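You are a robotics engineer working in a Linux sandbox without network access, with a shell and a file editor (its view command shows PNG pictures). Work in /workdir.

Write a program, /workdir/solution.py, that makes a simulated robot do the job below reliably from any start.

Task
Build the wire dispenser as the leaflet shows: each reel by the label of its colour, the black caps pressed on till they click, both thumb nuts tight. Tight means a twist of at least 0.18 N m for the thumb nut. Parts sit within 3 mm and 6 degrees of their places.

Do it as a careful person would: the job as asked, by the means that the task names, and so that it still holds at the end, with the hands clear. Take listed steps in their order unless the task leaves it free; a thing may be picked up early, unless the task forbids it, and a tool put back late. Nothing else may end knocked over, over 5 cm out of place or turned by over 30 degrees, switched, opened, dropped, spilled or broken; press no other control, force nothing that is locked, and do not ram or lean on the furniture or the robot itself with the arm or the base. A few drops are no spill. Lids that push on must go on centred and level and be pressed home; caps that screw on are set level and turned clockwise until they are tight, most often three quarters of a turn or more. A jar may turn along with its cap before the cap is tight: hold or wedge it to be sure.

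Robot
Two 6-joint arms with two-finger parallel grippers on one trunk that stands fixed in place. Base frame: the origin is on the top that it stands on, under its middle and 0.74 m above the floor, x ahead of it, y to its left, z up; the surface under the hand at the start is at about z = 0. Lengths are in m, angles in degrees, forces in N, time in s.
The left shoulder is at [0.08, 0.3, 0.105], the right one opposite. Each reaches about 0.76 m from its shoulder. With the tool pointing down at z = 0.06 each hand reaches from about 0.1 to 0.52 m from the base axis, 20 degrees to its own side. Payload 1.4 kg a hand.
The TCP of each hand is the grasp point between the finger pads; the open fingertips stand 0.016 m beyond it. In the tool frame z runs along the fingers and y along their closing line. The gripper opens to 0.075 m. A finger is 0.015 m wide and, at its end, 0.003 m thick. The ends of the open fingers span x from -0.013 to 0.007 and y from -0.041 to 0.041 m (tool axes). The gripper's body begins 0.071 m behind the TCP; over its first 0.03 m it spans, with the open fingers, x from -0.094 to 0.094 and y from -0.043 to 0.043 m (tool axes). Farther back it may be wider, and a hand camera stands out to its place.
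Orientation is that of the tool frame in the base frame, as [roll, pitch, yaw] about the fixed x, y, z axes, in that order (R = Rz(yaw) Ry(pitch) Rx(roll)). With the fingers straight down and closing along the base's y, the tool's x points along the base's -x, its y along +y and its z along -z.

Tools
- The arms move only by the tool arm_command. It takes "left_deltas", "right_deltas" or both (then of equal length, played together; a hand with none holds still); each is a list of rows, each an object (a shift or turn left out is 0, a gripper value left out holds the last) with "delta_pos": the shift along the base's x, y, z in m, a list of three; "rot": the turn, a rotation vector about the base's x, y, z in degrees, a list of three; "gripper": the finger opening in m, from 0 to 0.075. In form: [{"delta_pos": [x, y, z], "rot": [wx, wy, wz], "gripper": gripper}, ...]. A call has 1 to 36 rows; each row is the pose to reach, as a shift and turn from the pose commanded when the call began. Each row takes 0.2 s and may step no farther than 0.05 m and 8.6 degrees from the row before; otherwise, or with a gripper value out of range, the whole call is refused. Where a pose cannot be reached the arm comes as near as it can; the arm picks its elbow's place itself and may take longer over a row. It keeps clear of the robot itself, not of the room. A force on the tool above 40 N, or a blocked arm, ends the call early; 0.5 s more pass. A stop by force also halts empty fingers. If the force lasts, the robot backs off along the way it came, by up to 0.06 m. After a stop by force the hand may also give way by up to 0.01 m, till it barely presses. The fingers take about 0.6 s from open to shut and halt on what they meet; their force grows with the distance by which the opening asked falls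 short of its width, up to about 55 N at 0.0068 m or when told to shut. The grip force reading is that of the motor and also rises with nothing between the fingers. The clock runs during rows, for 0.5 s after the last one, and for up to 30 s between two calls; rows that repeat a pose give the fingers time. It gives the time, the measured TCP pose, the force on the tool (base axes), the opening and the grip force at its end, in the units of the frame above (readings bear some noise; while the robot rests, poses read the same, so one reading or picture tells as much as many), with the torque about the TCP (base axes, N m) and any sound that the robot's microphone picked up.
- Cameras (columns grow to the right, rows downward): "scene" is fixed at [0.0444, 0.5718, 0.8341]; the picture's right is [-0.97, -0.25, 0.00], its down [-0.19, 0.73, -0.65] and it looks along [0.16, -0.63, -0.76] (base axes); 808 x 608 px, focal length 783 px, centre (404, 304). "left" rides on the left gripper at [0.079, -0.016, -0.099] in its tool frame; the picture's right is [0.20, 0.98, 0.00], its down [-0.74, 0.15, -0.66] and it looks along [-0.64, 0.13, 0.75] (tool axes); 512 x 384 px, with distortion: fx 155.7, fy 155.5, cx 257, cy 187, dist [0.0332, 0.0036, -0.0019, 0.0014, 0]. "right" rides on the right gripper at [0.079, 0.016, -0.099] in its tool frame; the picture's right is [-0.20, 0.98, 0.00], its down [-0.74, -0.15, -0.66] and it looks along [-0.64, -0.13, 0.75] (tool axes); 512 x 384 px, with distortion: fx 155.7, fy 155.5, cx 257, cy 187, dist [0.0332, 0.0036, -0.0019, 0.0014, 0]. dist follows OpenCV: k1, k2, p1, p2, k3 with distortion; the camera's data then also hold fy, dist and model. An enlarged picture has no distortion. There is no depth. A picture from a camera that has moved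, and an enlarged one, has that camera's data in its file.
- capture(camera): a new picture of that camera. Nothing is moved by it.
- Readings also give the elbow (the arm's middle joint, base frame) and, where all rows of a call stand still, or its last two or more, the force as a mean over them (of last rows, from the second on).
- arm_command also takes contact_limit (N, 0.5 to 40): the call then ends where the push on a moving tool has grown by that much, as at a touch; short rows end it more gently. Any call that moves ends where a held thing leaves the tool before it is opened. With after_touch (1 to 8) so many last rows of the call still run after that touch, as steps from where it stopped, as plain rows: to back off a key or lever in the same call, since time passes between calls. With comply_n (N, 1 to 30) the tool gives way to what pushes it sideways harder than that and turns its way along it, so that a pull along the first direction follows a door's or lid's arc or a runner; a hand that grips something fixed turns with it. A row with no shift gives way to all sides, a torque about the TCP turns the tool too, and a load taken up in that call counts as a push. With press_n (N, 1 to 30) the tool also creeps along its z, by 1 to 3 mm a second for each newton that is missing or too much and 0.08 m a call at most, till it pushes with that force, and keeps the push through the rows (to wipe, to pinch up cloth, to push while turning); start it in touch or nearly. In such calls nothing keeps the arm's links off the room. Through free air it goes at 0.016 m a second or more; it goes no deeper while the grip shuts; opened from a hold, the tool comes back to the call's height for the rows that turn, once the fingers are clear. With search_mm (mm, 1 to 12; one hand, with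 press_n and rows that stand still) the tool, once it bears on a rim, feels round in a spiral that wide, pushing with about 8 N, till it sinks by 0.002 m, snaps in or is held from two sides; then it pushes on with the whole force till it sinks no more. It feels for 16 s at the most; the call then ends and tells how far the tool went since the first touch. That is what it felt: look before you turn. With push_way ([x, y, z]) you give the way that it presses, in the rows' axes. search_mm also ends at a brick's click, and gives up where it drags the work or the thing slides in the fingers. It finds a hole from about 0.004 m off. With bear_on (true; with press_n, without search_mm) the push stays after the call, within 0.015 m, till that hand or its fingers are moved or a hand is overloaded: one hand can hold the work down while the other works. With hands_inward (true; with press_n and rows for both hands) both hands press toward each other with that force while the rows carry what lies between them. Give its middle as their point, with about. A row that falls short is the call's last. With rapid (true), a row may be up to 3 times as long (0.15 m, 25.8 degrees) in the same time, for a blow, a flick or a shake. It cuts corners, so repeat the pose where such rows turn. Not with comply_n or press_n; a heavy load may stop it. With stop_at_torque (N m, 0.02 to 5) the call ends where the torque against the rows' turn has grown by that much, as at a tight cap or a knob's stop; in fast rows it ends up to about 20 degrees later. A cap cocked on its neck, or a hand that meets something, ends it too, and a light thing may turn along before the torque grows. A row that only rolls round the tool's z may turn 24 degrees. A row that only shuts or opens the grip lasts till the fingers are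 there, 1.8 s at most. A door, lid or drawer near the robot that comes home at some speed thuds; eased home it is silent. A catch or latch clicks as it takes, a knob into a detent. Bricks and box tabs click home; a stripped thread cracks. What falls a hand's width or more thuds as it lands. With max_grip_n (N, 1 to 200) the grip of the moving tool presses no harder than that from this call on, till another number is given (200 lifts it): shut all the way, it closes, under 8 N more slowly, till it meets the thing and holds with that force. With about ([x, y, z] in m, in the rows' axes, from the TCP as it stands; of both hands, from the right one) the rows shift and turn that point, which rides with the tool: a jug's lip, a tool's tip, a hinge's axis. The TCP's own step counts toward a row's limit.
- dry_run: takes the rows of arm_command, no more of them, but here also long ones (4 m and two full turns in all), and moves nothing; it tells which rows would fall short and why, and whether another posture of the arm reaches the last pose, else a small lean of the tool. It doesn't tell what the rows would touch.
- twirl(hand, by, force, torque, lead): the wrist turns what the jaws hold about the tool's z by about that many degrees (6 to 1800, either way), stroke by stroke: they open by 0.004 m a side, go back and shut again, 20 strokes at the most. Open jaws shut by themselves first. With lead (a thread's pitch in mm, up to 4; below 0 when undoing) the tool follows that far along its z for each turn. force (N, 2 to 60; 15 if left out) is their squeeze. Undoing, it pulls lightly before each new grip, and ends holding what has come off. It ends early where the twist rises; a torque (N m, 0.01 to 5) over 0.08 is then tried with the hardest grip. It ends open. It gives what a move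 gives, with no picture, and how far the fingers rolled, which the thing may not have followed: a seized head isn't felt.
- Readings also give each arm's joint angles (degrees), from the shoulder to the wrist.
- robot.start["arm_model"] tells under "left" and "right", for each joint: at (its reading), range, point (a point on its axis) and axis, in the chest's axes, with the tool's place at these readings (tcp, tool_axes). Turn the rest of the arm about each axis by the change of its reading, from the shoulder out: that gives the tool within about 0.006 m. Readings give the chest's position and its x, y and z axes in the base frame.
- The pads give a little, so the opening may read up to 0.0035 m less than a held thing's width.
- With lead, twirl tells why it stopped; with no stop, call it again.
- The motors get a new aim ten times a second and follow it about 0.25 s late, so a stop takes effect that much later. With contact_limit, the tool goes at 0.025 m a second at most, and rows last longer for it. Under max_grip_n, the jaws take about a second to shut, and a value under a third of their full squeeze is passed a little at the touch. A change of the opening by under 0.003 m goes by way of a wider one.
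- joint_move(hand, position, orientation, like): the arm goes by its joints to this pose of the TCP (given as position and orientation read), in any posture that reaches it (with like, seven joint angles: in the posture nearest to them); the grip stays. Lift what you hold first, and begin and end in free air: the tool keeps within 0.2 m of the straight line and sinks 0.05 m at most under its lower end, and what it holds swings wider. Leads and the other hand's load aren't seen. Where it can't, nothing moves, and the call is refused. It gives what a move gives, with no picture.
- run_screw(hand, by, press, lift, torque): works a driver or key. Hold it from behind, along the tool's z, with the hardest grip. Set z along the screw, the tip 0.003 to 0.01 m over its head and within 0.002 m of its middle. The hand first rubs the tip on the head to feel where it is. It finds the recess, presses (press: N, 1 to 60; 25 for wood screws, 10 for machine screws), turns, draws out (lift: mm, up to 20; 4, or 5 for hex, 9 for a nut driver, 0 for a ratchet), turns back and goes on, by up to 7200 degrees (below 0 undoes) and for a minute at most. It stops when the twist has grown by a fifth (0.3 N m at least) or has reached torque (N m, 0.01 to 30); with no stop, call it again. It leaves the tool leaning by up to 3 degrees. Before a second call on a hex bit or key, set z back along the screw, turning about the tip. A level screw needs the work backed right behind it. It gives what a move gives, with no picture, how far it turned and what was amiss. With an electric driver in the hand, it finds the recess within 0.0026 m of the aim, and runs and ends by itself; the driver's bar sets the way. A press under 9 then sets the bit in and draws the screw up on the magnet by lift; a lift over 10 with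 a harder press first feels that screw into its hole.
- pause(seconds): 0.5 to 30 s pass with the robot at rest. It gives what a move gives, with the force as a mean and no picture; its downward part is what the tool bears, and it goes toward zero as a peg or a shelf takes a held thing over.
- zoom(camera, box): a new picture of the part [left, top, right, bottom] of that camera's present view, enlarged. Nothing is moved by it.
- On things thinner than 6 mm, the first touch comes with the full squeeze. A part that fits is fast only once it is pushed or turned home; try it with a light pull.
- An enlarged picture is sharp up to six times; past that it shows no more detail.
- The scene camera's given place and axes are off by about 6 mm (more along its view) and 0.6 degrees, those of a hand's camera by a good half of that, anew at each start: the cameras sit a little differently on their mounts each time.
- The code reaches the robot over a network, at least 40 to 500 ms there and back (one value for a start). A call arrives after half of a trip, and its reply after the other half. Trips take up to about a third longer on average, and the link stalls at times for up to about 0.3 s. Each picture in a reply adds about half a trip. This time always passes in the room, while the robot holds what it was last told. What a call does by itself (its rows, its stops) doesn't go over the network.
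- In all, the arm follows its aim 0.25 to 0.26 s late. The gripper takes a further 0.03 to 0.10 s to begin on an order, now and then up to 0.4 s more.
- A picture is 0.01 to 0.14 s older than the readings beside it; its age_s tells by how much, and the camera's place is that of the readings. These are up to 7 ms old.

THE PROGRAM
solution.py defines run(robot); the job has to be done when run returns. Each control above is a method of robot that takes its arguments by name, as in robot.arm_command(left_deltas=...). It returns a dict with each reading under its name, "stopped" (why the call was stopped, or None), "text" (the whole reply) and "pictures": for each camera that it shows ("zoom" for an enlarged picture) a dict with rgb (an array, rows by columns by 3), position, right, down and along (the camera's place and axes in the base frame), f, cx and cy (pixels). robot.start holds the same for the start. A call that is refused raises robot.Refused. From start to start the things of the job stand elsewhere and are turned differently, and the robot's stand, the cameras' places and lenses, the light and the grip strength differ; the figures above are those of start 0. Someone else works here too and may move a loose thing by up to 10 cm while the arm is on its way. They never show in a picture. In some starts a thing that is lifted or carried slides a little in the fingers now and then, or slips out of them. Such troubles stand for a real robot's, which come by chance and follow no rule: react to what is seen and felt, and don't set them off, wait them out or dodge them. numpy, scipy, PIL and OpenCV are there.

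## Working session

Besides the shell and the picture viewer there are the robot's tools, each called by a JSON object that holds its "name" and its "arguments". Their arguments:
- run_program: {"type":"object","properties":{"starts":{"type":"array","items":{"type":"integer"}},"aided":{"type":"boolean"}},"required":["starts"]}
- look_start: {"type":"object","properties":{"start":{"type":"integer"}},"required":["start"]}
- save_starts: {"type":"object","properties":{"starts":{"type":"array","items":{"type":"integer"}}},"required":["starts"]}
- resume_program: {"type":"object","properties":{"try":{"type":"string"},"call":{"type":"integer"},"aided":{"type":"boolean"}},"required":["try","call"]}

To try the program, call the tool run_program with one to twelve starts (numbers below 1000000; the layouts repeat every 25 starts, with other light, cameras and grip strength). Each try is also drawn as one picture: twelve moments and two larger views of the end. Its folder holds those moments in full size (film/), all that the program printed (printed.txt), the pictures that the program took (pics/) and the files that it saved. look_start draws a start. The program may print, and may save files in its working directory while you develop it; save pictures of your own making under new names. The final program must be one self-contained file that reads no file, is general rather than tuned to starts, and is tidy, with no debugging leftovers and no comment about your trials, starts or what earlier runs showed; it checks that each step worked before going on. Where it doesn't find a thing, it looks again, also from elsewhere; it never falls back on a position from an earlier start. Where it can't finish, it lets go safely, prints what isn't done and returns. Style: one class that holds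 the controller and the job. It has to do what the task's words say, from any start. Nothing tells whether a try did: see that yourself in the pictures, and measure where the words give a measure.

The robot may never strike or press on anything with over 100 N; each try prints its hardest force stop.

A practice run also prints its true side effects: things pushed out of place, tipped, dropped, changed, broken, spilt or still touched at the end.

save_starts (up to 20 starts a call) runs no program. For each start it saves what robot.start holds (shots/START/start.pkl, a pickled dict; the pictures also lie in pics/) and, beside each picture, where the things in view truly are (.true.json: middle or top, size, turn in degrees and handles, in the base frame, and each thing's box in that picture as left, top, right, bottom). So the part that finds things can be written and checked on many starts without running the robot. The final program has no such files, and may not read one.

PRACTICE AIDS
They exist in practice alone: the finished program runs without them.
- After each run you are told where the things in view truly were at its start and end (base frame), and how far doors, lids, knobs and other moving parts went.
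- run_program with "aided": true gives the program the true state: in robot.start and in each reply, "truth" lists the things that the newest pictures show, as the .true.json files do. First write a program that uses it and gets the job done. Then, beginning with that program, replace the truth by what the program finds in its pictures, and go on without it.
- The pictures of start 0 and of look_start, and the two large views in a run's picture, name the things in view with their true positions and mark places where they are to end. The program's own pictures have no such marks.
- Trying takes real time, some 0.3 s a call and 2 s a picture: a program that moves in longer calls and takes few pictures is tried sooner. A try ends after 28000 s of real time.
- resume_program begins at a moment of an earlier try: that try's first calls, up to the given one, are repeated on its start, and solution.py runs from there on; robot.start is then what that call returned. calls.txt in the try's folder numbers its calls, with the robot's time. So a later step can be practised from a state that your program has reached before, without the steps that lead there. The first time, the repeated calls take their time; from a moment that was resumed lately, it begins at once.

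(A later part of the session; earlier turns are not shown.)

```bash
cd /workdir; cat src/c_parts.py src/d_robot.py
```

```text
# ---------------------------------------------------------------- finding the loose parts

def part_kind(name, profile, hole, shade, contrast, **more):
    """A part's frame lies in the middle of its underside.

    profile holds its corners (radius, height) in millimetres, shade the limits of its colour.
    """
    profile = np.array(profile) / 1000
    fields = dict(length=0.0, rest=0.0, rough=0.0, tip_height=0.002, pad_x=-0.003, holes=[(0.0, 0.0)])
    return SimpleNamespace(name=name, profile=profile, radius=profile[:, 0].max(), height=profile[:, 1].max(),
                           hole=hole, shade=np.array(shade).T, contrast=contrast, **{**fields, **more})


BARE_TABLE = np.array([(-1.3, 0.6), (-0.11, 0.14), (-0.22, 0.2)]).T
ANY_WOOD = np.array([(-2.2, 0.6), (-0.11, 0.55), (-0.25, 0.28)]).T
WASHER = part_kind("felt washer", [(20, 0.5), (20, 7.5), (19.4, 8)], 0.00575,
                   [(-1.4, 0.1), (-0.42, -0.04), (0.24, 0.8)], (-1, 0, 1), tip_height=0.0015)
CAP = part_kind("black cap", [(11, 0.1), (11, 12), (9, 16)], 0.0,
                [(-4, -0.45), (-0.45, 0.05), (0.12, 0.9)], (-1, 0, 0.7), tip_height=0.0035)
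ROLLER = part_kind("nylon roller", [(12, 0.4), (12, 13.4), (11.4, 14)], 0.0033,
                   [(-0.35, 1.2), (-0.34, -0.02), (0.2, 0.7)], (-0.5, 0, 1))
NUT = part_kind("thumb nut", [(12.9, 5.1), (12.9, 12.9), (11.9, 14)], 0.0033,
                [(-1.2, 0.6), (-0.12, 0.3), (-3, -0.24)], (0.5, 0, -1), rough=0.0003, tip_height=0.003, pad_x=-0.001)
GUARD = part_kind("guard", [(17, 0.3), (17, 5.7), (16.7, 6)], 0.0035, [(-1.5, 0.2), (0.26, 0.9), (-3, -0.16)], (1, -0.5, -1),
                  length=0.156, rest=0.012, tip_height=0.0003, holes=[(0.062, 0.0), (-0.062, 0.0)])
REELS = {colour: part_kind(colour + " reel", [(28, 0.4), (28, 29.4), (27.4, 30)], 0.006, [(-2.5, 0.6), *shade], CONTRAST[colour])
         for colour, shade in (("blue", [(-2, -0.33), (0.75, 3)]), ("green", [(-2, -0.48), (-1, 0.45)]), ("red", [(0.52, 3), (0.05, 1)]))}

KINDS = [WASHER, *REELS.values(), CAP, ROLLER, GUARD, NUT]


def extent(kind):
    """Half the part's length and half its width."""
    return np.array([max(kind.length / 2, kind.radius), kind.radius])


def covers(kind, pose, points, margin):
    """Which points lie over the part, or within the margin of it."""
    local = place(np.linalg.inv(pose), points)[..., :2]
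    if kind.length:
        return (np.abs(local) < extent(kind) + margin).all(-1)
    return np.linalg.norm(local, axis=-1) < kind.radius + margin


def rim(kind, step):
    if kind.length:
        return rectangle((0, 0, 0), extent(kind), 2 * step)
    return circle((0, 0, 0), kind.radius, max(int(2 * np.pi * kind.radius / step), 16))


def likeness(limits, colours, table):
    """How well each colour lies within the limits of shade, from 0 to 1."""
    shade, softness = shades(colours, table), np.array([0.3, 0.1, 0.14])
    margin = np.minimum(shade - limits[0], limits[1] - shade) / softness
    return (np.clip(0.5 + margin, 0, 1).prod(-1) * np.isfinite(colours[..., 0])).astype(np.float32)


def spot_parts(view, table, kind, centre, half, floor, step=0.002):
    """Places where a silhouette of the part's shape and colour stands on the floor, best first."""
    pad = int((extent(kind)[0] + 0.012) / step)
    grids = [ground_grid(centre, np.add(half, pad * step), floor + z, step) for z in (0, kind.profile[1, 1])]
    layers = [top_view(view, grid) for grid in grids]
    alike = [likeness(kind.shade, colours, table) for colours in layers]
    ground = BARE_TABLE if floor < BASE_TOP else ANY_WOOD
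    bottom, top = ((1 - like) * (0.5 + 0.5 * likeness(ground, colours, table)) for like, colours in zip(alike, layers))
    spots = grids[0][pad:-pad, pad:-pad]
    away = spots[..., :2] - view.pose[:2, 3]

    def at(image, offset):
        row, column = pad + np.round(offset[:2] / step).astype(int)
        return image[row:row + spots.shape[0], column:column + spots.shape[1]]

    scores = []
    yaws = np.arange(0, 180, 3) if kind.length else [0]
    for yaw in yaws if alike[1].max() > 0.5 else []:
        points, outward = (v @ turn(UP * np.radians(yaw)).T for v in rim(kind, 0.006))
        total = 0
        for point, normal in zip(points, outward):
            inside = at(alike[1], point - 0.0025 * normal) + at(alike[1], point - 0.33 * kind.radius * normal)
            beyond = point + 0.003 * normal
            total += inside / 2 * np.where(away @ normal[:2] > 0, at(top, beyond), at(bottom, beyond))
        scores.append(total / len(points))
    found, best = [], np.max(scores, 0) if scores else np.zeros((1, 1))
    while best.max() > 0.4 and len(found) < 6:
        cell = np.unravel_index(best.argmax(), best.shape)
        near = np.linalg.norm(spots - spots[cell], axis=-1) < max(1.8 * kind.radius, kind.length / 2)
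        middle = spots[near & (best > best[cell] - 0.05)].mean(0)
        yaw = yaws[np.argmax([score[cell] for score in scores])]
        found.append(SimpleNamespace(kind=kind, score=best[cell], pose=level_frame(middle, yaw), failures=[]))
        best[near] = 0
    return found


def part_outline(kind, pose, camera, hidden=None):
    """The part's silhouette and holes as the camera sees them, less what hidden(points) marks."""
    eye = place(np.linalg.inv(pose), camera)
    points, outward = rim(kind, 0.0015)
    corners = points[:, None] + (kind.profile[:, :1] - kind.radius) * outward[:, None] + kind.profile[:, 1:] * UP
    spread = ((corners - eye) * outward[:, None]).sum(-1) / (eye[2] - corners[..., 2])
    curves = [(corners[np.arange(len(points)), spread.argmax(1)], outward, kind.contrast)]
    if kind.hole:
        curves += [(*circle((x, y, kind.height), kind.hole, 16), (0, 0, 0)) for x, y in kind.holes]
    shape = outline(*curves)
    keep = slice(None) if hidden is None else ~hidden(place(pose, shape.points))
    return SimpleNamespace(**{name: values[keep] for name, values in vars(shape).items()})


def fit_part(views, kind, guess, doubt, hidden=None, reach=0.003):
    """Fits a part's pose; the result's share tells how much of its outline is truly there."""
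    pivot, step = place(guess, (0, 0, kind.height / 2)), np.zeros(6)
    for reaches_out in ((reach, reach, 0.6 * reach), (0.0012, 0.0008, 0.0008)):
        shape = part_outline(kind, nudged(guess, step, pivot), views[0].pose[:3, 3], hidden)
        fit = fit_outline(views, shape, guess, pivot, doubt, reaches_out, step, kind.rough)
        step = fit.step
    fit.share = fit.on_edge.mean()
    return fit

# ---------------------------------------------------------------- the controller and the job

MAP_STEP = 0.003
MAP = ground_grid((0.35, -0.05), (0.45, 0.75), 0, MAP_STEP)
TILES = [(x, y) for x in (0.17, 0.38, 0.59) for y in (-0.57, -0.34, -0.11, 0.12, 0.35)]
TILE_HALF = (0.11, 0.12)


class DispenserBuilder:
    """Drives the robot through the leaflet's steps.  A step that cannot be done raises RuntimeError."""

    def __init__(self, robot):
        self.robot, self.reading = robot, robot.start
        self.arms = {hand: self.describe_arm(hand) for hand in HANDS}
        self.lenses = {name: make_view(picture, np.eye(4)) for name, picture in robot.start["pictures"].items()}
        self.scene_pose = picture_pose(robot.start["pictures"]["scene"])
        self.tables = {}                    # the table's colour in each camera
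        self.base = self.base_guess = self.labels = self.base_shape = None
        self.sightings = []                 # hand camera fits of the base, for calibration
        self.bare = np.zeros(MAP.shape[:2], bool)       # where bare table has been seen
        self.loose = []                     # parts believed to lie about
        self.decoys = []                    # places where a closer look showed no part
        self.fitted = []                    # parts that sit on the base
        self.held = None

    # ------------------------------------------------------------ readings and motion

    def describe_arm(self, hand):
        model, chest = self.robot.start["arm_model"][hand], np.array(self.robot.start["chest position"])
        axes = np.array(model["axis"])[JOINTS]
        home = frame(model["tcp"] + chest, Rotation.from_matrix(np.array(model["tool_axes"]).T).as_matrix())
        mount = np.linalg.inv(home) @ picture_pose(self.robot.start["pictures"][hand])
        return SimpleNamespace(
            axes=axes / np.linalg.norm(axes, axis=1, keepdims=True), points=np.array(model["point"])[JOINTS] + chest,
            home_angles=np.radians(model["at"])[JOINTS], home_pose=home, limits=np.radians(model["range"])[JOINTS],
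            given_mount=mount, mount=mount, mount_error=np.zeros(6), offsets=np.zeros(6), tips=None, parked=False)

    def call(self, control, **arguments):
        reply = getattr(self.robot, control)(**arguments)
        if "left_position" in reply:
            self.reading = reply
        return reply

    def read_pose(self, hand):
        rotation = Rotation.from_euler("xyz", self.reading[hand + "_orientation"], degrees=True)
        return frame(self.reading[hand + "_position"], rotation.as_matrix())

    def true_angles(self, hand, pose=None):
        """Calibrated joint angles.  They come from the pose, which is read more finely than they are."""
        arm, coarse = self.arms[hand], np.radians(self.reading[hand + "_joint angles"])[JOINTS]
        angles = inverse(arm, self.read_pose(hand) if pose is None else pose, coarse)
        return (coarse if angles is None else angles) + arm.offsets

    def tool(self, hand):
        return forward(self.arms[hand], self.true_angles(hand))[0]

    def opening(self, hand):
        return self.reading[hand + "_width"]

    def path_through(self, hand, poses, stride):
        """Poses, as the arm reads them, that lead through true poses and never dip below a straight line."""
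        arm, angles = self.arms[hand], self.true_angles(hand)
        path = [forward(arm, angles - arm.offsets)[0]]
        for pose in poses:
            here, goal = forward(arm, angles)[0], inverse(arm, pose)
            if goal is None:
                raise RuntimeError(f"the {hand} arm cannot reach {pose[:3, 3].round(3)}")
            length, change = np.linalg.norm(pose[:3, 3] - here[:3, 3]), np.abs(goal - angles)
            sweep = np.degrees(change[0] + change[4] + change[5] + abs((goal - angles)[1:4].sum()))
            count = int(max(length * 1.2 / stride, sweep / 8, np.degrees(change[0]) * 0.012 / stride)) + 1
            for share in np.arange(1, count + 1) / count:
                between = angles + share * (goal - angles)
                straight = here[:3, 3] + share * (pose[:3, 3] - here[:3, 3])
                error = straight - forward(arm, between)[0][:3, 3]
                path.append(frame(error if length < 0.13 else UP * max(error[2], 0)) @ forward(arm, between - arm.offsets)[0])
            angles = goal
        return path

    def move(self, hand, *poses, opening=None, stride=0.03, **options):
        self.arms[hand].parked = False
        path = self.path_through(hand, poses, stride)
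        path += path[-1:] * min(len(path) - 2, 2)       # gives the soft joints time to arrive
        for first in range(0, len(path) - 1, 36):
            rows = rows_along(path[first:first + 37])
            if opening is not None:
                rows[0]["gripper"] = float(opening)
            reply = self.call("arm_command", **{hand + "_deltas": rows}, **options)
            if reply["stopped"]:
                break
        return reply

    def shift(self, hand, offset, **options):
        return self.move(hand, frame(offset) @ self.tool(hand), **options)

    def can_take(self, hand, *poses):
        """Whether the arm reaches these poses without meeting the robot itself."""
        arm = self.arms[hand]
        if not all(reaches(arm, pose) for pose in poses):
            return False
        if min(distance_of(arm, pose[:3, 3]) for pose in poses) > 0.26 and min(np.hypot(*pose[:2, 3]) for pose in poses) > 0.22:
            return True
        start = self.overhead(hand, poses[0], 0.09)
        path = [self.read_pose(hand)] + [forward(arm, inverse(arm, pose) - arm.offsets)[0] for pose in (start, *poses)]
        return "fall short" not in self.call("dry_run", **{hand + "_deltas": rows_along(path)})["text"]

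    def settle(self, hand, pose, tolerance=0.0007, steps=5):
        """Works against the joints' friction until the fingertips are where the pose puts them."""
        for _ in range(steps):
            error = place(pose, FINGERTIP) - place(self.tool(hand), FINGERTIP)
            if np.linalg.norm(error) < tolerance or self.move(hand, pose)["stopped"]:
                break
        return np.linalg.norm(place(pose, FINGERTIP) - place(self.tool(hand), FINGERTIP))

    def grip(self, hand, opening, force=GRIP_FORCE):
        return self.call("arm_command", **{hand + "_deltas": [{"gripper": float(opening)}]}, max_grip_n=force)

    def overhead(self, hand, pose, height, farthest=1.0):
        """The pose with its fingertips at this height at least, moved to where the arm is at ease."""
        arm = self.arms[hand]
        distance = distance_of(arm, pose[:3, 3])
        pose = raised(outwards(arm, pose, np.clip(distance, 0.24, farthest) - distance), max(height - place(pose, FINGERTIP)[2], 0))
        for _ in range(45):
            if reaches(arm, pose) or distance_of(arm, pose[:3, 3]) < 0.2:
                break
            pose = outwards(arm, pose, -0.008)
        return pose

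    def travel(self, hand, pose, opening=None, height=0.1):
        """Goes up, across and down to the pose, with the other arm out of the way."""
        self.park(HANDS[1 - HANDS.index(hand)])
        self.swing(hand, pose, opening, height)

    def swing(self, hand, pose, opening, height):
        for _ in range(2):
            here = self.tool(hand)
            way = [self.overhead(hand, end, height) for end in (here, pose)]
            if np.linalg.norm(here[:2, 3] - pose[:2, 3]) > 0.1:
                way[1:1] = [self.overhead(hand, end, height, 0.4) for end in (here, pose)]
            if not self.move(hand, *way, pose, opening=opening)["stopped"] or self.lost_grip():
                break

    def park(self, hand):
        arm = self.arms[hand]
        if not arm.parked:
            heading = 110.0 * np.sign(arm.points[0, 1])
            spot = place(level_frame(arm.points[0] * [1, 1, 0], heading), (0.27, 0, 0.15))
            self.swing(hand, frame(spot, tool_rotation(heading, 8)), None, 0.11)
            arm.parked = True

    # ------------------------------------------------------------ looking

    def look(self, camera, points=None):
        """A view with the camera's true pose; enlarged around the points, if any are given."""
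        if points is None:
            picture = self.call("capture", camera=camera)["pictures"][camera]
        else:
            lens = self.lenses[camera]
            lens.pose = self.camera_pose(camera)
            size, pixels = np.array(lens.rgb.shape[1::-1]), project(lens, np.asarray(points).reshape(-1, 3))
            low, high = np.clip(pixels.min(0), 0, size), np.clip(pixels.max(0), 0, size)
            half = size / 2 * np.clip(((high - low) / size).max(), 1 / 6, 0.95)
            middle = np.clip((low + high) / 2, half, size - half)
            box = np.r_[middle - half, middle + half].round().astype(int).tolist()
            picture = self.call("zoom", camera=camera, box=box)["pictures"]["zoom"]
        view = make_view(picture, self.camera_pose(camera, picture))
        if camera in HANDS:
            view.angles = self.true_angles(camera, self.pictured_pose(camera, picture)) - self.arms[camera].offsets
        if self.tables.get(camera) is None and points is None:
            self.tables[camera] = table_colour(top_view(view, ground_grid((0.3, view.pose[1, 3] * (camera in HANDS)), (0.2, 0.35), 0, 0.005)))
        return view

    def pictured_pose(self, hand, picture):
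        return picture_pose(picture) @ np.linalg.inv(self.arms[hand].given_mount)

    def camera_pose(self, camera, picture=None):
        if camera not in HANDS:
            return self.scene_pose
        arm = self.arms[camera]
        return forward(arm, self.true_angles(camera, picture and self.pictured_pose(camera, picture)))[0] @ arm.mount

    def look_over(self, point):
        """Brings the nearer hand's camera high over a point of the table; returns that hand."""
        hand = min(HANDS, key=lambda name: abs(distance_of(self.arms[name], point) - 0.3))
        arm = self.arms[hand]
        lean = np.interp(distance_of(arm, point), (0.12, 0.3, 0.6), (-25, 0, 25))
        pose = frame(np.r_[point[:2], 0.17], tool_rotation(azimuth_of(arm, point), lean))
        self.travel(hand, self.overhead(hand, pose, 0.15, 0.38), FULL_OPENING)
        return hand

    # ------------------------------------------------------------ the base and calibration

    def find_base(self):
        """Finds the base and the order of its labels; returns the scene camera's view of it, if it has one."""
        orders = list(itertools.permutations(REELS))
        for point in (None, (0.3, -0.2), (0.3, 0.1), (0.3, -0.4)):
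            camera = "scene" if point is None else self.look_over(np.array(point))
            view = self.look(camera)
            if self.tables[camera] is None:
                continue
            _, pose, self.labels = match_labels(view, self.tables[camera], (0.38, -0.05), (0.15, 0.4), range(-30, 31, 5), orders)
            self.base_shape = base_outline(self.labels)
            view = self.look(camera, box_corners(pose, np.add(BASE_HALF, 0.02), 0))
            fit = fit_outline([view], self.base_shape, pose, pose[:3, 3], [0.01] * 3 + [0.04, 0.04, 0.1], (0.005, 0.003, 0.002, 0.001, 0.001))
            trace("base", camera, self.labels, fit.on_edge.sum(), fit.pose[:3, 3], yaw_of(fit.pose))
            if fit.on_edge.mean() > 0.45:
                self.base = self.base_guess = level_frame(np.r_[fit.pose[:2, 3], BASE_TOP], yaw_of(fit.pose))
                return np.linalg.inv(fit.pose) @ view.pose if camera == "scene" else None
        raise RuntimeError("the dispenser's base was not found")

    def sight_base(self, hand, views, rough=False):
        """The fit of the base to these views of one moment, or None if they show too little of it."""
        pivot = place(views[0].pose @ np.linalg.inv(self.arms[hand].mount), FINGERTIP)
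        if rough:
            yaws = yaw_of(self.base) + np.arange(-8, 9, 2)
            guess = match_labels(views[0], self.tables[hand], self.base[:3, 3], (0.04, 0.04), yaws, [self.labels])[1]
            fit = fit_outline(views, self.base_shape, guess, guess[:3, 3], [0.01] * 3 + [0.06] * 3, (0.008, 0.008, 0.005, 0.003, 0.002, 0.001))
            fit = fit_outline(views, self.base_shape, fit.pose, pivot, [0.01] * 3 + [0.06] * 3, (0.003, 0.002, 0.001, 0.001))
        else:
            fit = fit_outline(views, self.base_shape, self.base, pivot, [0.002] * 3 + [0.006] * 3, (0.003, 0.003, 0.002, 0.001, 0.001))
        spread = np.sqrt(np.diag(fit.covariance))
        trace("sight", hand, fit.on_edge.sum(), fit.on_edge[-112:].sum(), (spread * 1000).round(2), (fit.step[:3] * 1000).round(1), np.degrees(fit.step[3:]).round(2))
        return fit if fit.on_edge.sum() > (130 if rough else 50) and spread[:3].max() < 0.003 else None

    def solve_calibration(self):
        """Fits the base's pose, the joints' offsets and the cameras' mounts to all that was seen."""
        doubt = np.r_[0.015, 0.015, 0.0005, 0.03, np.tile([0.03] * 6 + [0.005] * 6, 2)]
        for _ in range(4):
            origin = self.base[:3, 3]
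            state = np.concatenate([origin - self.base_guess[:3, 3], [np.radians(yaw_of(self.base) - yaw_of(self.base_guess))]]
                                   + [np.r_[arm.offsets, arm.mount_error] for arm in self.arms.values()])
            information, pull = np.diag(doubt ** -2), -state / doubt ** 2
            for first, (hand, arm) in zip((4, 16), self.arms.items()):
                for sighting in (sighting for sighting in self.sightings if sighting.hand == hand):
                    tool, axes, points = forward(arm, sighting.angles + arm.offsets)
                    tip, gap = place(tool, FINGERTIP), self.base @ sighting.camera @ np.linalg.inv(tool @ arm.mount)
                    error = np.r_[place(gap, tip) - tip, turn_vector(gap[:3, :3])]
                    jacobian = np.zeros((6, len(state)))
                    jacobian[:3, :3], jacobian[:, 3] = -np.eye(3), -np.r_[np.cross(UP, tip - origin), UP]
                    jacobian[:, first:first + 12] = np.c_[joint_twists(axes, points, tip), np.kron(np.eye(2), tool[:3, :3])]
                    weight = sighting.weight / max(1.0, np.sqrt(error @ sighting.weight @ error) / 4)
                    information += jacobian.T @ weight @ jacobian
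                    pull += jacobian.T @ weight @ error
                if arm.tips is not None:
                    shift = np.arange(first + 6, first + 9)
                    information[shift, shift] += 0.0003 ** -2
                    pull[shift] += (FINGERTIP - place(arm.mount, arm.tips)) / 0.0003 ** 2
            step = np.linalg.solve(information, pull)
            self.base = nudged(self.base, np.r_[step[:3], UP * step[3]], origin)
            for arm, change in zip(self.arms.values(), step[4:].reshape(2, 12)):
                arm.offsets, arm.mount_error = arm.offsets + change[:6], arm.mount_error + change[6:]
                arm.mount = nudged(arm.mount, change[6:], FINGERTIP)

    def calibration_poses(self, hand):
        """Varied poses from which the hand camera sees the whole base."""
        arm, middle, poses = self.arms[hand], self.base[:3, 3], []
        for back, side, swing, lean in ((0.06, 0, 0, 5), (0.02, 0.06, -50, 10), (0.02, -0.06, 50, 10), (0.04, 0, 0, 24),
                                        (0.14, 0, 0, -3), (0.07, -0.09, 65, 0), (0.07, 0.09, -65, 0)):
            heading = azimuth_of(arm, middle)
            spot = place(level_frame(middle * [1, 1, 0], heading), (-back, side, 0.12))
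            poses.append(self.overhead(hand, frame(spot, tool_rotation(heading + swing, lean)), 0.1))
        return [pose for pose in poses if reaches(arm, pose)]

    def calibrate(self, hand):
        """Learns where the arm and its fingers truly are by looking at the base from several sides."""
        arm, fingers, seen = self.arms[hand], [], 0
        self.park(HANDS[1 - HANDS.index(hand)])
        for number, pose in enumerate(self.calibration_poses(hand)):
            if number:
                self.move(hand, pose)
            else:
                self.travel(hand, pose, FULL_OPENING)
            wide = self.look(hand)
            views = [self.look(hand, box_corners(self.base, np.add(BASE_HALF, 0.01), 0)), wide]
            fit = self.sight_base(hand, views, rough=True) if self.tables[hand] is not None else None
            if fit is not None:
                seen += 1
                self.sightings.append(SimpleNamespace(
                    hand=hand, angles=wide.angles, camera=np.linalg.inv(fit.pose) @ views[0].pose, wide=wide,
                    weight=np.linalg.inv(fit.covariance + np.diag([0.0005] * 3 + [0.002] * 3) ** 2)))
            if arm.tips is None:
                view = make_view(self.call("zoom", camera=hand, box=[176, 130, 336, 250])["pictures"]["zoom"], arm.given_mount)
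                fingers.append(view.rgb)
                view.rgb = np.max(fingers, 0)       # the fingers stay dark while the background changes
                arm.tips = find_fingertips(view, self.opening(hand)) if len(fingers) > 2 else None
            self.solve_calibration()
        trace("calibrated", hand, np.degrees(arm.offsets).round(2), (arm.mount_error * 1000).round(1), arm.tips is not None and ((place(arm.mount, arm.tips) - FINGERTIP) * 1000).round(1), self.base[:3, 3].round(4), yaw_of(self.base))
        if arm.tips is None or seen < 3:
            raise RuntimeError(f"the {hand} arm could not be calibrated")

    def get_bearings(self):
        """Ties both arms and all cameras to the dispenser's base, and maps the table."""
        for hand in HANDS:
            self.park(hand)
        scene_from_base = self.find_base()
        for hand in HANDS:
            self.calibrate(hand)
        if scene_from_base is not None:
            self.scene_pose = self.base @ scene_from_base
        for sighting in self.sightings:
            sighting.wide.pose = self.base @ sighting.camera
            self.note_bare_table(sighting.hand, sighting.wide)
        self.survey()
```

```bash
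cd /workdir; cat src/e_job.py
```

```text
    # ------------------------------------------------------------ the map of the table

    def note_bare_table(self, camera, view):
        eye = view.pose[:3, 3]
        steep = np.linalg.norm(MAP[..., :2] - eye[:2], axis=-1) < 1.7 * eye[2]
        bare = (likeness(BARE_TABLE, top_view(view, MAP), self.tables[camera]) > 0.6) & steep
        self.bare |= cv2.morphologyEx(bare.astype(np.uint8), cv2.MORPH_OPEN, np.ones((3, 3))) > 0

    def over_base(self, points, margin=0.0):
        return (np.abs(place(np.linalg.inv(self.base), points)[..., :2]) < np.add(BASE_HALF, margin)).all(-1)

    def heights(self, ignored=None):
        """How high things may stand on each cell of the map, leaving out one part."""
        heights = np.where(self.bare, 0.0, 0.03)
        rise = np.zeros(MAP.shape[1])
        for row in np.flatnonzero(MAP[:, 0, 0] > self.base[0, 3] + 0.135):      # a leaflet leans there
            rise = np.where(self.bare[row], 0, rise + 1.9 * MAP_STEP)
            heights[row] = np.maximum(heights[row], np.minimum(rise, 0.25))
        heights[self.over_base(MAP, 0.003)] = self.base[2, 3]
        for points, radius, top in ((SPINDLES, 0.006, SPINDLE_TOP), (PINS, 0.004, PIN_TOP), (STUDS, 0.008, COLLAR_TOP), (STUDS, 0.004, STUD_TOP)):
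            for point in place(self.base, [(x, y, top) for x, y in points]):
                heights[np.linalg.norm(MAP[..., :2] - point[:2], axis=-1) < radius] = point[2]
        for part in self.fitted + [part for part in self.loose if part.score > 0.75 and part is not ignored]:
            inside = covers(part.kind, part.pose, MAP, 0.001)
            heights[inside] = np.maximum(heights[inside], part.pose[2, 3] + part.kind.height)
        if ignored is not None:
            heights[covers(ignored.kind, ignored.pose, MAP, 0.008) & ~self.over_base(MAP)] = 0
        for foot in [(0, 0)] + [arm.points[0, :2] for arm in self.arms.values()]:
            heights[np.linalg.norm(MAP[..., :2] - foot, axis=-1) < 0.045] = 0.3
        return heights.astype(np.float32)

    def crowding(self, ignored=None):
        """A function that tells how badly points of the hand would run into things, or graze them."""
        heights = self.heights(ignored)
        layers = [(weight, cv2.dilate(heights, cv2.getStructuringElement(cv2.MORPH_ELLIPSE, (size, size))))
                  for weight, size in ((60, 3), (6, 7), (2, 11))]

        def cost(points):
            cells = np.clip(np.round((points - MAP[0, 0])[:, :2] / MAP_STEP), 0, np.subtract(heights.shape, 1)).astype(int)
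            return sum(weight * np.linalg.norm(np.clip(layer[cells[:, 0], cells[:, 1]] - points[:, 2], 0, 0.015)) for weight, layer in layers)

        return cost

    def spot(self, camera, view, kind, centre, half):
        """The parts of one kind that a view shows loose, on the table or dropped on the base."""
        found = []
        for floor in {0.0, kind.rest, BASE_TOP}:
            for part in spot_parts(view, self.tables[camera], kind, centre, half, floor, 0.003 if kind.length else 0.002):
                where = part.pose[:3, 3]
                in_place = any(done.kind is kind and covers(kind, done.pose, where, 0.02) for done in self.fitted)
                if self.over_base(where) == (floor == BASE_TOP) and not in_place:
                    found.append(part)
        return sorted(found, key=lambda part: -part.score)

    def remember(self, parts):
        for part in parts:
            twins = [known for known in self.loose if known.kind is part.kind and covers(part.kind, known.pose, part.pose[:3, 3], 0.005)]
            if all(part.score > twin.score for twin in twins):
                self.loose = [known for known in self.loose if not any(known is twin for twin in twins)] + [part]

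    def forget(self, part):
        self.loose = [known for known in self.loose if known is not part]

    def scan_tile(self, camera, tile, kinds):
        view = self.look(camera, box_corners(frame((*tile, 0)), np.add(TILE_HALF, max(extent(kind)[0] for kind in kinds) + 0.005), 0.03))
        self.note_bare_table(camera, view)
        for kind in kinds:
            parts = self.spot(camera, view, kind, tile, TILE_HALF)
            for part in parts:
                part.score -= 0.2 * sum(decoy.kind is kind and covers(kind, decoy.pose, part.pose[:3, 3], 0.005) for decoy in self.decoys)
            self.remember(parts)

    def survey(self):
        """Lists the loose parts afresh with the scene camera."""
        for hand in HANDS:
            self.park(hand)
        self.loose = []
        if self.tables["scene"] is not None:
            for tile in TILES:
                self.scan_tile("scene", tile, KINDS)
        trace("survey", *[f"\n   {kind.name}: " + " ".join(f"{p.score:.2f}@{p.pose[0, 3]:.3f},{p.pose[1, 3]:.3f}" for p in sorted(self.loose, key=lambda p: -p.score) if p.kind is kind and p.score > 0.55) for kind in KINDS])

    def find(self, kind):
        """The likeliest loose parts of a kind; it looks again, and then with the hands, if none is sure."""
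        def likely(least):
            parts = [part for part in self.loose if part.kind is kind and part.score > least]
            return [part for part in parts if part.score > max(other.score for other in parts) - 0.1]

        if not likely(0.78):
            self.survey()
        for tile in sorted(TILES, key=lambda tile: self.bare[(np.abs(MAP[..., :2] - tile) < TILE_HALF).all(-1)].mean() + (tile[0] > 0.5)):
            if likely(0.68):
                break
            self.scan_tile(self.look_over(np.array(tile)), tile, [kind])
        if not likely(0.5):
            raise RuntimeError(f"no loose {kind.name} was found")
        return likely(0.5)

    # ------------------------------------------------------------ planning

    def grasps_at(self, kind, pose, opening, crowding, hands=HANDS, leans=LEANS):
        """Ways to have a part between the fingers at this pose, each with a cost; reach is not checked."""
        points, grasps = hand_points(opening), []
        for hand, lean in itertools.product(hands, leans):
            azimuth = azimuth_of(self.arms[hand], pose[:3, 3])
            swings = wrapped(yaw_of(pose) + np.array([0, 180]) - azimuth) if kind.length else np.arange(-105, 106, 15)
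            for swing in swings:
                tool = grasp_pose(kind, pose[:3, 3], azimuth + swing, lean)
                cost = crowding(place(tool, points)) + ((lean - 8) / 50) ** 2 + (swing / 220) ** 2
                if distance_of(self.arms[hand], pose[:3, 3]) < 0.52 + 0.004 * lean:
                    grasps.append(SimpleNamespace(hand=hand, lean=lean, heading=azimuth + swing, pose=tool, cost=cost))
        return sorted(grasps, key=lambda grasp: grasp.cost)

    def placings(self, step):
        """For each hand and lean that can do a step, the best way to hold the part on its seat."""
        best, kind = {}, step.kind
        leans = [0] if kind is NUT else [lean for lean in LEANS if -20 <= lean <= 36]
        for grasp in self.grasps_at(kind, self.base @ step.seat, 2 * kind.radius + 0.004, self.crowding(), leans=leans):
            arm, lift = self.arms[grasp.hand], step.post_top - step.seat[2, 3] + 0.012
            if (grasp.hand, grasp.lean) not in best and all(reaches(arm, outwards(arm, raised(grasp.pose, up), 0.006)) for up in (lift, 0)):
                best[grasp.hand, grasp.lean] = grasp
        if not best:
            raise RuntimeError(f"the place of the {kind.name} is out of reach")
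        least = min(grasp.cost for grasp in best.values())
        return {key: grasp for key, grasp in best.items() if grasp.cost < least + 0.6}

    def approach(self, hand, kind, pose):
        """Where the hand looks at a part from, and where it then starts down on it."""
        arm, low = self.arms[hand], raised(pose, kind.height - kind.tip_height + 0.005)
        high = outwards(arm, raised(low, 0.036 - min(kind.height, 0.02)), max(0.14 - distance_of(arm, pose[:3, 3]), 0))
        return next((back for back in (outwards(arm, high, -draw) for draw in (0, 0.01, 0.02, 0.03)) if reaches(arm, back)), high), low

    def plan_grasp(self, part, placings):
        """The best grasp that the robot can take; one that needs setting the part down again costs more."""
        least = min(placing.cost for placing in placings.values())
        grasps = self.grasps_at(part.kind, part.pose, 2 * part.kind.radius + 0.011, self.crowding(part))
        for grasp in grasps:
            placing = placings.get((grasp.hand, grasp.lean))
            grasp.cost += 0.8 if placing is None else placing.cost - least
            grasp.cost += sum(failed.hand == grasp.hand and abs(wrapped(failed.heading - grasp.heading, 180)) < 25 for failed in part.failures)
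        for grasp in sorted(grasps, key=lambda grasp: grasp.cost):
            if self.can_take(grasp.hand, *self.approach(grasp.hand, part.kind, grasp.pose), grasp.pose):
                return grasp
        return None

    # ------------------------------------------------------------ picking up and setting down

    def measure_loose(self, hand, part):
        """Fits a loose part in a close view and updates its pose; tells whether it is really there."""
        kind = part.kind
        view = self.look(hand, box_corners(part.pose, extent(kind) + 0.008, kind.height))
        doubt = [0.005, 0.005, 0.008 if kind.length else 0.002, 1e-4, 1e-4, 0.05 if kind.length else 1e-4]
        fit = fit_part([view], kind, part.pose, doubt)
        trace("loose", kind.name, round(fit.share, 2), (fit.pose[:3, 3] * 1000).round(1), (fit.step[:3] * 1000).round(1), round(yaw_of(fit.pose), 1))
        if fit.share > 0.55:
            part.pose, part.score = fit.pose, 1.0
        return fit.share > 0.55

    def relocate(self, hand, part):
        """Finds the part under the hand camera, where it was or nearby; tells whether that worked."""
        view, where = self.look(hand), part.pose[:3, 3]
        self.note_bare_table(hand, view)
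        others = [known for known in self.loose if known.kind is part.kind and known is not part and known.score > 0.78]
        seen = self.spot(hand, view, part.kind, where, (0.11, 0.11))
        seen = [new for new in seen if not any(covers(part.kind, other.pose, new.pose[:3, 3], 0.003) for other in others)]
        for new in sorted(seen, key=lambda new: 2 * min(np.linalg.norm(new.pose[:2, 3] - where[:2]), 0.05) - new.score)[:2]:
            if self.measure_loose(hand, new):
                part.pose, part.score = new.pose, new.score
                return True
        return False

    def pick_up(self, kind, placings):
        """One try at picking up a part of this kind; on success it is self.held."""
        plans = [(part, self.plan_grasp(part, placings)) for part in self.find(kind)]
        part, grasp = min(plans, key=lambda plan: np.inf if plan[1] is None else plan[1].cost)
        opening = 2 * kind.radius + 0.011
        for _ in range(3):
            if grasp is None:
                break
            trace("pick", kind.name, part.pose[:3, 3].round(3), grasp.hand, round(grasp.heading), grasp.lean, round(grasp.cost, 2), "direct" if (grasp.hand, grasp.lean) in placings else "relay")
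            expected = part.pose
            self.travel(grasp.hand, self.approach(grasp.hand, kind, grasp.pose)[0], opening)
            if not self.relocate(grasp.hand, part):
                break
            earlier, grasp = grasp, self.plan_grasp(part, placings)
            if grasp is not None and grasp.hand == earlier.hand and np.linalg.norm(part.pose[:2, 3] - expected[:2, 3]) < 0.03:
                return self.take(part, grasp, opening)
        self.forget(part)
        self.decoys.append(part)

    def take(self, part, grasp, opening):
        kind, hand = part.kind, grasp.hand
        high, low = self.approach(hand, kind, grasp.pose)
        turned = np.linalg.norm(turn_vector(self.tool(hand)[:3, :3].T @ low[:3, :3])) > 0.1
        self.move(hand, *([high] if turned else []), low, stride=0.015)
        if not self.measure_loose(hand, part):
            return
        heading = grasp.heading + (wrapped(yaw_of(part.pose) - grasp.heading, 180) if kind.length else 0)
        pose = grasp_pose(kind, part.pose[:3, 3], heading, grasp.lean)
        low = self.approach(hand, kind, pose)[1]
        self.settle(hand, low, 0.0015, 2)
        self.move(hand, raised(pose, 0.001), stride=0.008)
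        miss = np.linalg.norm(self.tool(hand)[:3, 3] - pose[:3, 3])
        if miss < 0.0045:
            miss = self.settle(hand, pose, steps=4)
        if miss < 0.0025:
            grip = np.linalg.inv(self.tool(hand)) @ level_frame(part.pose[:3, 3], heading)
            self.held = SimpleNamespace(kind=kind, hand=hand, lean=grasp.lean, grip=frame((0, -grip[1, 3], 0)) @ grip)
            self.grip(hand, 0)
        trace("take", round(grasp.heading), grasp.lean, "miss", round(miss * 1000, 1), self.opening(hand), self.reading[hand + "_ft_force"])
        if self.held is None or self.lost_grip():
            part.failures.append(grasp)
            self.held = None
            self.grip(hand, opening)
        else:
            self.forget(part)
        self.move(hand, low, high, stride=0.015)

    def lost_grip(self):
        held = self.held
        return held is not None and not -0.005 < self.opening(held.hand) - 2 * held.kind.radius < 0.0015

    def let_go(self, lift):
        """Opens the fingers a little and draws them up off the part."""
        held, self.held = self.held, None
        self.grip(held.hand, 2 * held.kind.radius + 0.006)
        pose = raised(self.tool(held.hand), lift)
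        self.move(held.hand, pose if reaches(self.arms[held.hand], pose) else self.overhead(held.hand, pose, 0), stride=0.012)

    def set_aside(self, hands):
        """Sets the held part on free table, if it can where one of these hands reaches it with ease."""
        held, kind, arm = self.held, self.held.kind, self.arms[self.held.hand]
        crowding = self.crowding()
        room = cv2.distanceTransform((self.heights() == 0).astype(np.uint8), cv2.DIST_L2, 5)[::6, ::6].ravel() * MAP_STEP - extent(kind)[0]
        spots = MAP[::6, ::6].reshape(-1, 3)
        strain = np.min([np.abs(distance_of(self.arms[hand], spots) - 0.31) for hand in hands], 0)
        cost = 4 * np.maximum(strain - 0.05, 0) - 12 * np.minimum(room, 0.045) + 0.3 * np.linalg.norm(spots - self.tool(held.hand)[:3, 3], axis=1)
        usable = (room > 0.012) & (spots[:, 0] > 0.13) & (spots[:, 0] < 0.45) & (np.abs(spots[:, 1]) < 0.55) & (distance_of(arm, spots) > 0.2)
        for spot in spots[usable][np.argsort(cost[usable])]:
            for swing in (0, -40, 40):
                rotation = tool_rotation(azimuth_of(arm, spot) + swing, held.lean)
                pose = frame(spot - rotation @ held.grip[:3, 3], rotation)
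                if crowding(place(pose, hand_points(2 * kind.radius + 0.006))) < 0.1 and self.can_take(held.hand, raised(pose, 0.03), pose):
                    trace("aside", spot.round(3), swing)
                    self.travel(held.hand, raised(pose, 0.03))
                    if not self.lost_grip():
                        self.measure_held()
                        self.move(held.hand, frame(spot + UP * 0.002 - rotation @ held.grip[:3, 3], rotation), stride=0.008)
                        self.shift(held.hand, UP * -0.004, contact_limit=5)
                        where = self.tool(held.hand) @ held.grip
                        self.remember([SimpleNamespace(kind=kind, score=1.0, failures=[], pose=level_frame(where[:3, 3] * [1, 1, 0], yaw_of(where)))])
                    return self.let_go(kind.height + 0.015)
        raise RuntimeError(f"there is no room to set the {kind.name} down")

    def fetch(self, step):
        """Gets the step's part into a hand that can fit it, by way of the table if need be."""
        placings = self.placings(step)
        for _ in range(10):
            self.pick_up(step.kind, placings)
            if self.lost_grip():
                self.held = None
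            elif self.held is not None:
                if (self.held.hand, self.held.lean) in placings:
                    return placings[self.held.hand, self.held.lean]
                self.set_aside({hand for hand, _ in placings})
        raise RuntimeError(f"no {step.kind.name} could be picked up")

    # ------------------------------------------------------------ fitting

    def measure_held(self):
        """Updates how the held part sits in the fingers; tells whether it was seen well."""
        held, kind = self.held, self.held.kind
        view = self.look(held.hand, box_corners(self.tool(held.hand) @ held.grip, extent(kind) + 0.005, kind.height))
        view.pose = self.arms[held.hand].mount

        def behind_fingers(points):
            return (np.abs(points[:, 1]) > 0.8 * kind.radius) & (points[:, 0] < 0.012) & (points[:, 0] > -0.09)

        doubt, fits = [0.003, 0.001, 0.003, 0.015, 0.1, 0.015], []
        for x, z in ((0, 0), (0, 4), (4, 0), (-4, 0), (0, -4), (0, 8), (4, 4), (-4, 4)):
            fits.append(fit_part([view], kind, frame((x / 1000, 0, z / 1000)) @ held.grip, doubt, behind_fingers))
            if fits[-1].share > 0.85:
                break
        fit = max(fits, key=lambda fit: fit.share)
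        trace("held", round(fit.share, 2), len(fits), (fit.pose[:3, 3] * 1000).round(1), ((fit.pose - held.grip)[:3, 3] * 1000).round(1), np.degrees(fit.step[3:]).round(1))
        if fit.share > 0.5:
            held.grip = fit.pose
        return fit.share > 0.5

    def seen_seat(self, hand, step):
        """The step's seat as the hand camera sees it just now, for the arm's present readings."""
        near = self.base @ frame((min(step.seat[0, 3], 0) / 2 - 0.005, step.seat[1, 3] * 0.8, 0))
        views = [self.look(hand, box_corners(near, (0.035, 0.07), 0)), self.look(hand)]
        fit = self.sight_base(hand, views)
        drift = self.camera_pose(hand) @ np.linalg.inv(views[0].pose)
        return drift @ (self.base if fit is None else fit.pose) @ step.seat

    def line_up(self, step):
        """Brings the held part's hole just over its post; returns the tool pose that would seat it."""
        held, rise = self.held, step.post_top - step.seat[2, 3]
        for gap in (0.005, 0.002, 0.002, 0.002, 0.002, 0.002):
            self.measure_held()
            seat, tool = self.seen_seat(held.hand, step), self.tool(held.hand)
            part = tool @ held.grip
            upright = np.cross(part[:3, 2], seat[:3, 2])
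            if held.kind.length:
                upright = upright + UP * np.radians(wrapped(yaw_of(seat) - yaw_of(part), 180))
            elif np.linalg.norm(upright) < np.radians(2.5):
                upright = np.zeros(3)
            error = seat[:3, 3] - part[:3, 3]
            seated = nudged(tool, np.r_[error, upright], part[:3, 3])
            if not reaches(self.arms[held.hand], raised(seated, rise + gap)):
                seated = frame(error) @ tool
            trace("line", (error * 1000).round(1) + [0, 0, round(rise * 1000, 1)], np.degrees(upright).round(1))
            if np.linalg.norm(error[:2]) < 0.0006 and abs(upright[2]) < 0.006 and -error[2] - rise < 0.0035:
                break
            self.settle(held.hand, raised(seated, rise + gap), 0.0004)
            if self.lost_grip():
                break
        return seated

    def height_over(self, hand, pose):
        return (place(self.tool(hand), FINGERTIP) - place(pose, FINGERTIP))[2]

    def slide_on(self, hand, seated, rise, lowest):
        """Lowers the held part over its post until it is that high over its seat; tells whether it went."""
        for depth in (0.0, 0.0015, 0.003):
            self.move(hand, raised(seated, rise - depth))
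            trace("  enter", depth, ((place(self.tool(hand), FINGERTIP) - place(raised(seated, rise), FINGERTIP)) * 1000).round(1), self.reading[hand + "_ft_force"])
        for _ in range(3):
            self.move(hand, raised(seated, lowest), stride=0.005, contact_limit=14)
            trace("  slide", ((place(self.tool(hand), FINGERTIP) - place(seated, FINGERTIP)) * 1000).round(1), self.reading[hand + "_ft_force"])
            if self.height_over(hand, seated) < lowest + 0.002 or self.lost_grip():
                break
            self.press(hand, 8, search_mm=3)
            trace("  search", ((place(self.tool(hand), FINGERTIP) - place(seated, FINGERTIP)) * 1000).round(1), self.reading[hand + "_ft_force"])
        return self.height_over(hand, seated) < lowest + 0.002

    def press(self, hand, force, rows=6, **options):
        down = self.read_pose(hand)[:3, :3] @ self.tool(hand)[:3, :3].T @ -UP
        return self.call("arm_command", **{hand + "_deltas": [{}] * rows}, press_n=force, push_way=down.tolist(), **options)

    def press_cap(self, hand, seated, rise):
        for depth in (0.0, 0.0015, 0.003):
            self.move(hand, raised(seated, rise - depth))
            trace("  enter", depth, ((place(self.tool(hand), FINGERTIP) - place(raised(seated, rise), FINGERTIP)) * 1000).round(1), self.reading[hand + "_ft_force"])
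        self.grip(hand, 0, 200)
        for force in (12, 20, 28):
            reply = self.press(hand, force, 10)
            trace("  press", force, ((place(self.tool(hand), FINGERTIP) - place(seated, FINGERTIP)) * 1000).round(1), self.reading[hand + "_ft_force"])
            if "click" in reply["text"]:
                return True
        return False

    def screw_nut(self, hand, seated, rise):
        for depth in (0.0, 0.0015, 0.003):
            self.move(hand, raised(seated, rise - depth))
            trace("  enter", depth, ((place(self.tool(hand), FINGERTIP) - place(raised(seated, rise), FINGERTIP)) * 1000).round(1), self.reading[hand + "_ft_force"])
        self.press(hand, 4, 5)
        trace("  press", ((place(self.tool(hand), FINGERTIP) - place(seated, FINGERTIP)) * 1000).round(1), self.reading[hand + "_ft_force"])
        for _ in range(4):
            reply = self.call("twirl", hand=hand, by=1080, force=20, torque=NUT_TORQUE, lead=1)
            trace("  twirl", ((place(self.tool(hand), FINGERTIP) - place(seated, FINGERTIP)) * 1000).round(1), self.reading[hand + "_ft_force"])
            self.look(hand, box_corners(self.tool(hand) @ self.held.grip, (0.025, 0.025), 0.014))
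            if reply["stopped"]:
                break
        return True

    def is_seated(self, hand, step):
        kind, seat = step.kind, self.seen_seat(hand, step)
        view = self.look(hand, box_corners(seat, extent(kind) + 0.006, kind.height))
        fit = fit_part([view], kind, seat, [0.0005, 0.0005, 0.004, 0.02, 0.02, 0.02])
        trace("seated", kind.name, round(fit.share, 2), (fit.step[:3] * 1000).round(1), np.degrees(fit.step[3:]).round(1))
        return True

    def fit(self, step):
        kind, rise = step.kind, step.post_top - step.seat[2, 3]
        for _ in range(2):
            placing = self.fetch(step)
            hand = placing.hand
            self.travel(hand, raised(placing.pose, rise + 0.01))
            seated = None if self.lost_grip() else self.line_up(step)
            if self.lost_grip():
                self.held = None
                continue
            if kind is CAP:
                self.press_cap(hand, seated, rise)
            elif kind is NUT:
                self.screw_nut(hand, seated, rise)
            else:
                self.slide_on(hand, seated, rise, 0.0005)
            self.let_go(kind.height + 0.012)
            if self.is_seated(hand, step):
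                self.fitted.append(SimpleNamespace(kind=kind, pose=self.base @ step.seat))
                return
        raise RuntimeError(f"the {kind.name} would not go on")

    def steps(self):
        def step(kind, point, height, post_top, yaw=0):
            return SimpleNamespace(kind=kind, seat=level_frame((*point, height), yaw), post_top=post_top)

        return ([step(WASHER, point, 0, SPINDLE_TOP) for point in SPINDLES]
                + [step(REELS[colour], point, WASHER.height, SPINDLE_TOP) for colour, point in zip(self.labels, SPINDLES)]
                + [step(CAP, point, SPINDLE_SHOULDER, SPINDLE_TOP) for point in SPINDLES]
                + [step(ROLLER, point, 0, PIN_TOP) for point in PINS]
                + [step(GUARD, np.mean(STUDS, 0), COLLAR_TOP, STUD_TOP, 90)]
                + [step(NUT, point, COLLAR_TOP + GUARD.height, STUD_TOP) for point in STUDS])

    def build(self):
        self.get_bearings()
        for step in self.steps():
            trace("=====", step.kind.name, step.seat[:2, 3], self.reading["time"])
            self.fit(step)
        for hand in HANDS:
            self.park(hand)


def run(robot):
    DispenserBuilder(robot).build()
```

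```bash
cd /workdir; cat dev/hook.py dev/build.py dev/replay.py dev/draw.py dev/mont.py; cat dev/fake.py | head -50
```

```text
# ---- practice logging
import pickle as _pickle, traceback as _tb, re as _re, time as _time
_LOG=[]; _NOTES=[]; _PIC=[0]
_call=DispenserBuilder.call
def _logged(self,control,**k):
    r=_call(self,control,**k)
    rr=dict(r); rr['pictures']={c:{a:b for a,b in p.items() if a!='rgb'} for c,p in r['pictures'].items()}
    _LOG.append((control,k,rr))
    extra=[l for l in r['text'].split('\n') if not l.startswith(('left_','right_','chest','time','left joints','right joints','stops so far'))]
    if control not in('zoom','capture','dry_run') and (extra or r['stopped']): print(f'  #{len(_LOG)} t={r.get("time")} {control}:',str(r['stopped'])[:30],'|',' | '.join(extra)[:500])
    return r
DispenserBuilder.call=_logged
def note(**k): _NOTES.append(dict(k,call=len(_LOG)))
def trace(*a): print(f'[{len(_LOG)}]',*a)
_init=DispenserBuilder.__init__
def _init2(self,robot): _init(self,robot); _S.append(self)
_S=[]; DispenserBuilder.__init__=_init2
_run=run
def run(robot):
    np.set_printoptions(suppress=True,linewidth=200,legacy='1.25')
    try: _run(robot)
    except Exception: print(_tb.format_exc())
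    finally:
        st={k:v for k,v in robot.start.items()}
        s=_S[0]; _NOTES.append(dict(what='state',arms=s.arms,base=s.base,bare=s.bare,tables=s.tables,scene=s.scene_pose,labels=s.labels))
        _pickle.dump((st,_LOG,_NOTES),open('log.pkl','wb'))
        print('cpu',round(_time.process_time())); print('.'*1500)
"""build.py [dev files...]: with no arguments the trace() lines are dropped (final build)."""
import sys,glob,re
src=''.join(open(f).read() for f in sorted(glob.glob('/workdir/src/*.py')))
if len(sys.argv)==1: src=''.join(l for l in src.splitlines(True) if not l.strip().startswith('trace('))
for f in sys.argv[1:]: src+=open('/workdir/dev/'+f+'.py').read()
open('/workdir/solution.py','w').write(src); compile(src,'solution.py','exec')
import pickle,sys,glob,cv2,numpy as np
sys.path.insert(0,'/workdir')
np.set_printoptions(suppress=True,linewidth=200)
def load(run):
    st,L,N=pickle.load(open(f'/workdir/runs/{run}/log.pkl','rb'))
    fs=sorted(glob.glob(f'/workdir/runs/{run}/pics/*.png'),key=lambda f:int(f.split('/')[-1].split('_')[0]))
    fs=[f for f in fs if int(f.split('/')[-1].split('_')[0])>0]
    k=0
    for c,a,r in L:
        for p in r['pictures'].values(): p['file']=fs[k] if k<len(fs) else None; k+=1
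    return st,L,N
def rgb(p):
    p=dict(p); p['rgb']=cv2.imread(p['file'])[...,::-1].copy(); return p
class Replay:
    def __init__(s,run): s.start,s.L,s.N=load(run); s.i=0
    def __getattr__(s,name):
        def f(**k):
            c,a,r=s.L[s.i]; s.i+=1
            assert c==name,(s.i,c,name)
            r=dict(r); r['pictures']={n:rgb(p) for n,p in r['pictures'].items()}; return r
        return f
import numpy as np,cv2,sys
sys.path.insert(0,'/workdir')
import solution as S
def overlay(view,shape,fit,scale=2):
    im=cv2.resize(np.nan_to_num(view.rgb)[...,::-1].astype(np.uint8),None,fx=scale,fy=scale,interpolation=cv2.INTER_CUBIC)
    px=S.project(view,S.place(fit.pose,shape.points))
    on=fit.on_edge if len(fit.on_edge)==len(px) else np.ones(len(px),bool)
    for p,o in zip(px,on): cv2.circle(im,tuple(np.round(((p+.5)*scale-.5)*16).astype(int).tolist()),30,(0,255,0) if o else (0,0,255),-1,cv2.LINE_AA,4)
    return im
import sys,cv2,numpy as np
def mont(ims,cols,out='/workdir/pics/t.png',w=None,names=None):
    w=w or ims[0].shape[1]; h=int(w*ims[0].shape[0]/ims[0].shape[1])
    ims=[cv2.resize(i,(w,h),interpolation=cv2.INTER_AREA) for i in ims]
    if names:
        for i,n in zip(ims,names): cv2.putText(i,str(n),(4,16),0,0.5,(0,0,255),2)
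    while len(ims)%cols: ims.append(ims[0]*0)
    cv2.imwrite(out,np.vstack([np.hstack(ims[i:i+cols]) for i in range(0,len(ims),cols)]))
if __name__=='__main__':
    fs=sys.argv[3:]
    mont([cv2.imread(f) for f in fs],int(sys.argv[1]),w=int(sys.argv[2]),names=[f.split('/')[-1][:-4] for f in fs])
import pickle,sys,numpy as np
sys.path.insert(0,'/workdir')
import solution as S
class R:
    start=pickle.load(open('/workdir/shots/8/start.pkl','rb'))
s=S.DispenserBuilder(R())
for h in S.HANDS:
    print(s.arms[h].mount.round(4))
    s.base=S.frame([.375,-.25,.015]); print([p[:3,3].round(3) for p in s.calibration_poses(h)])
```

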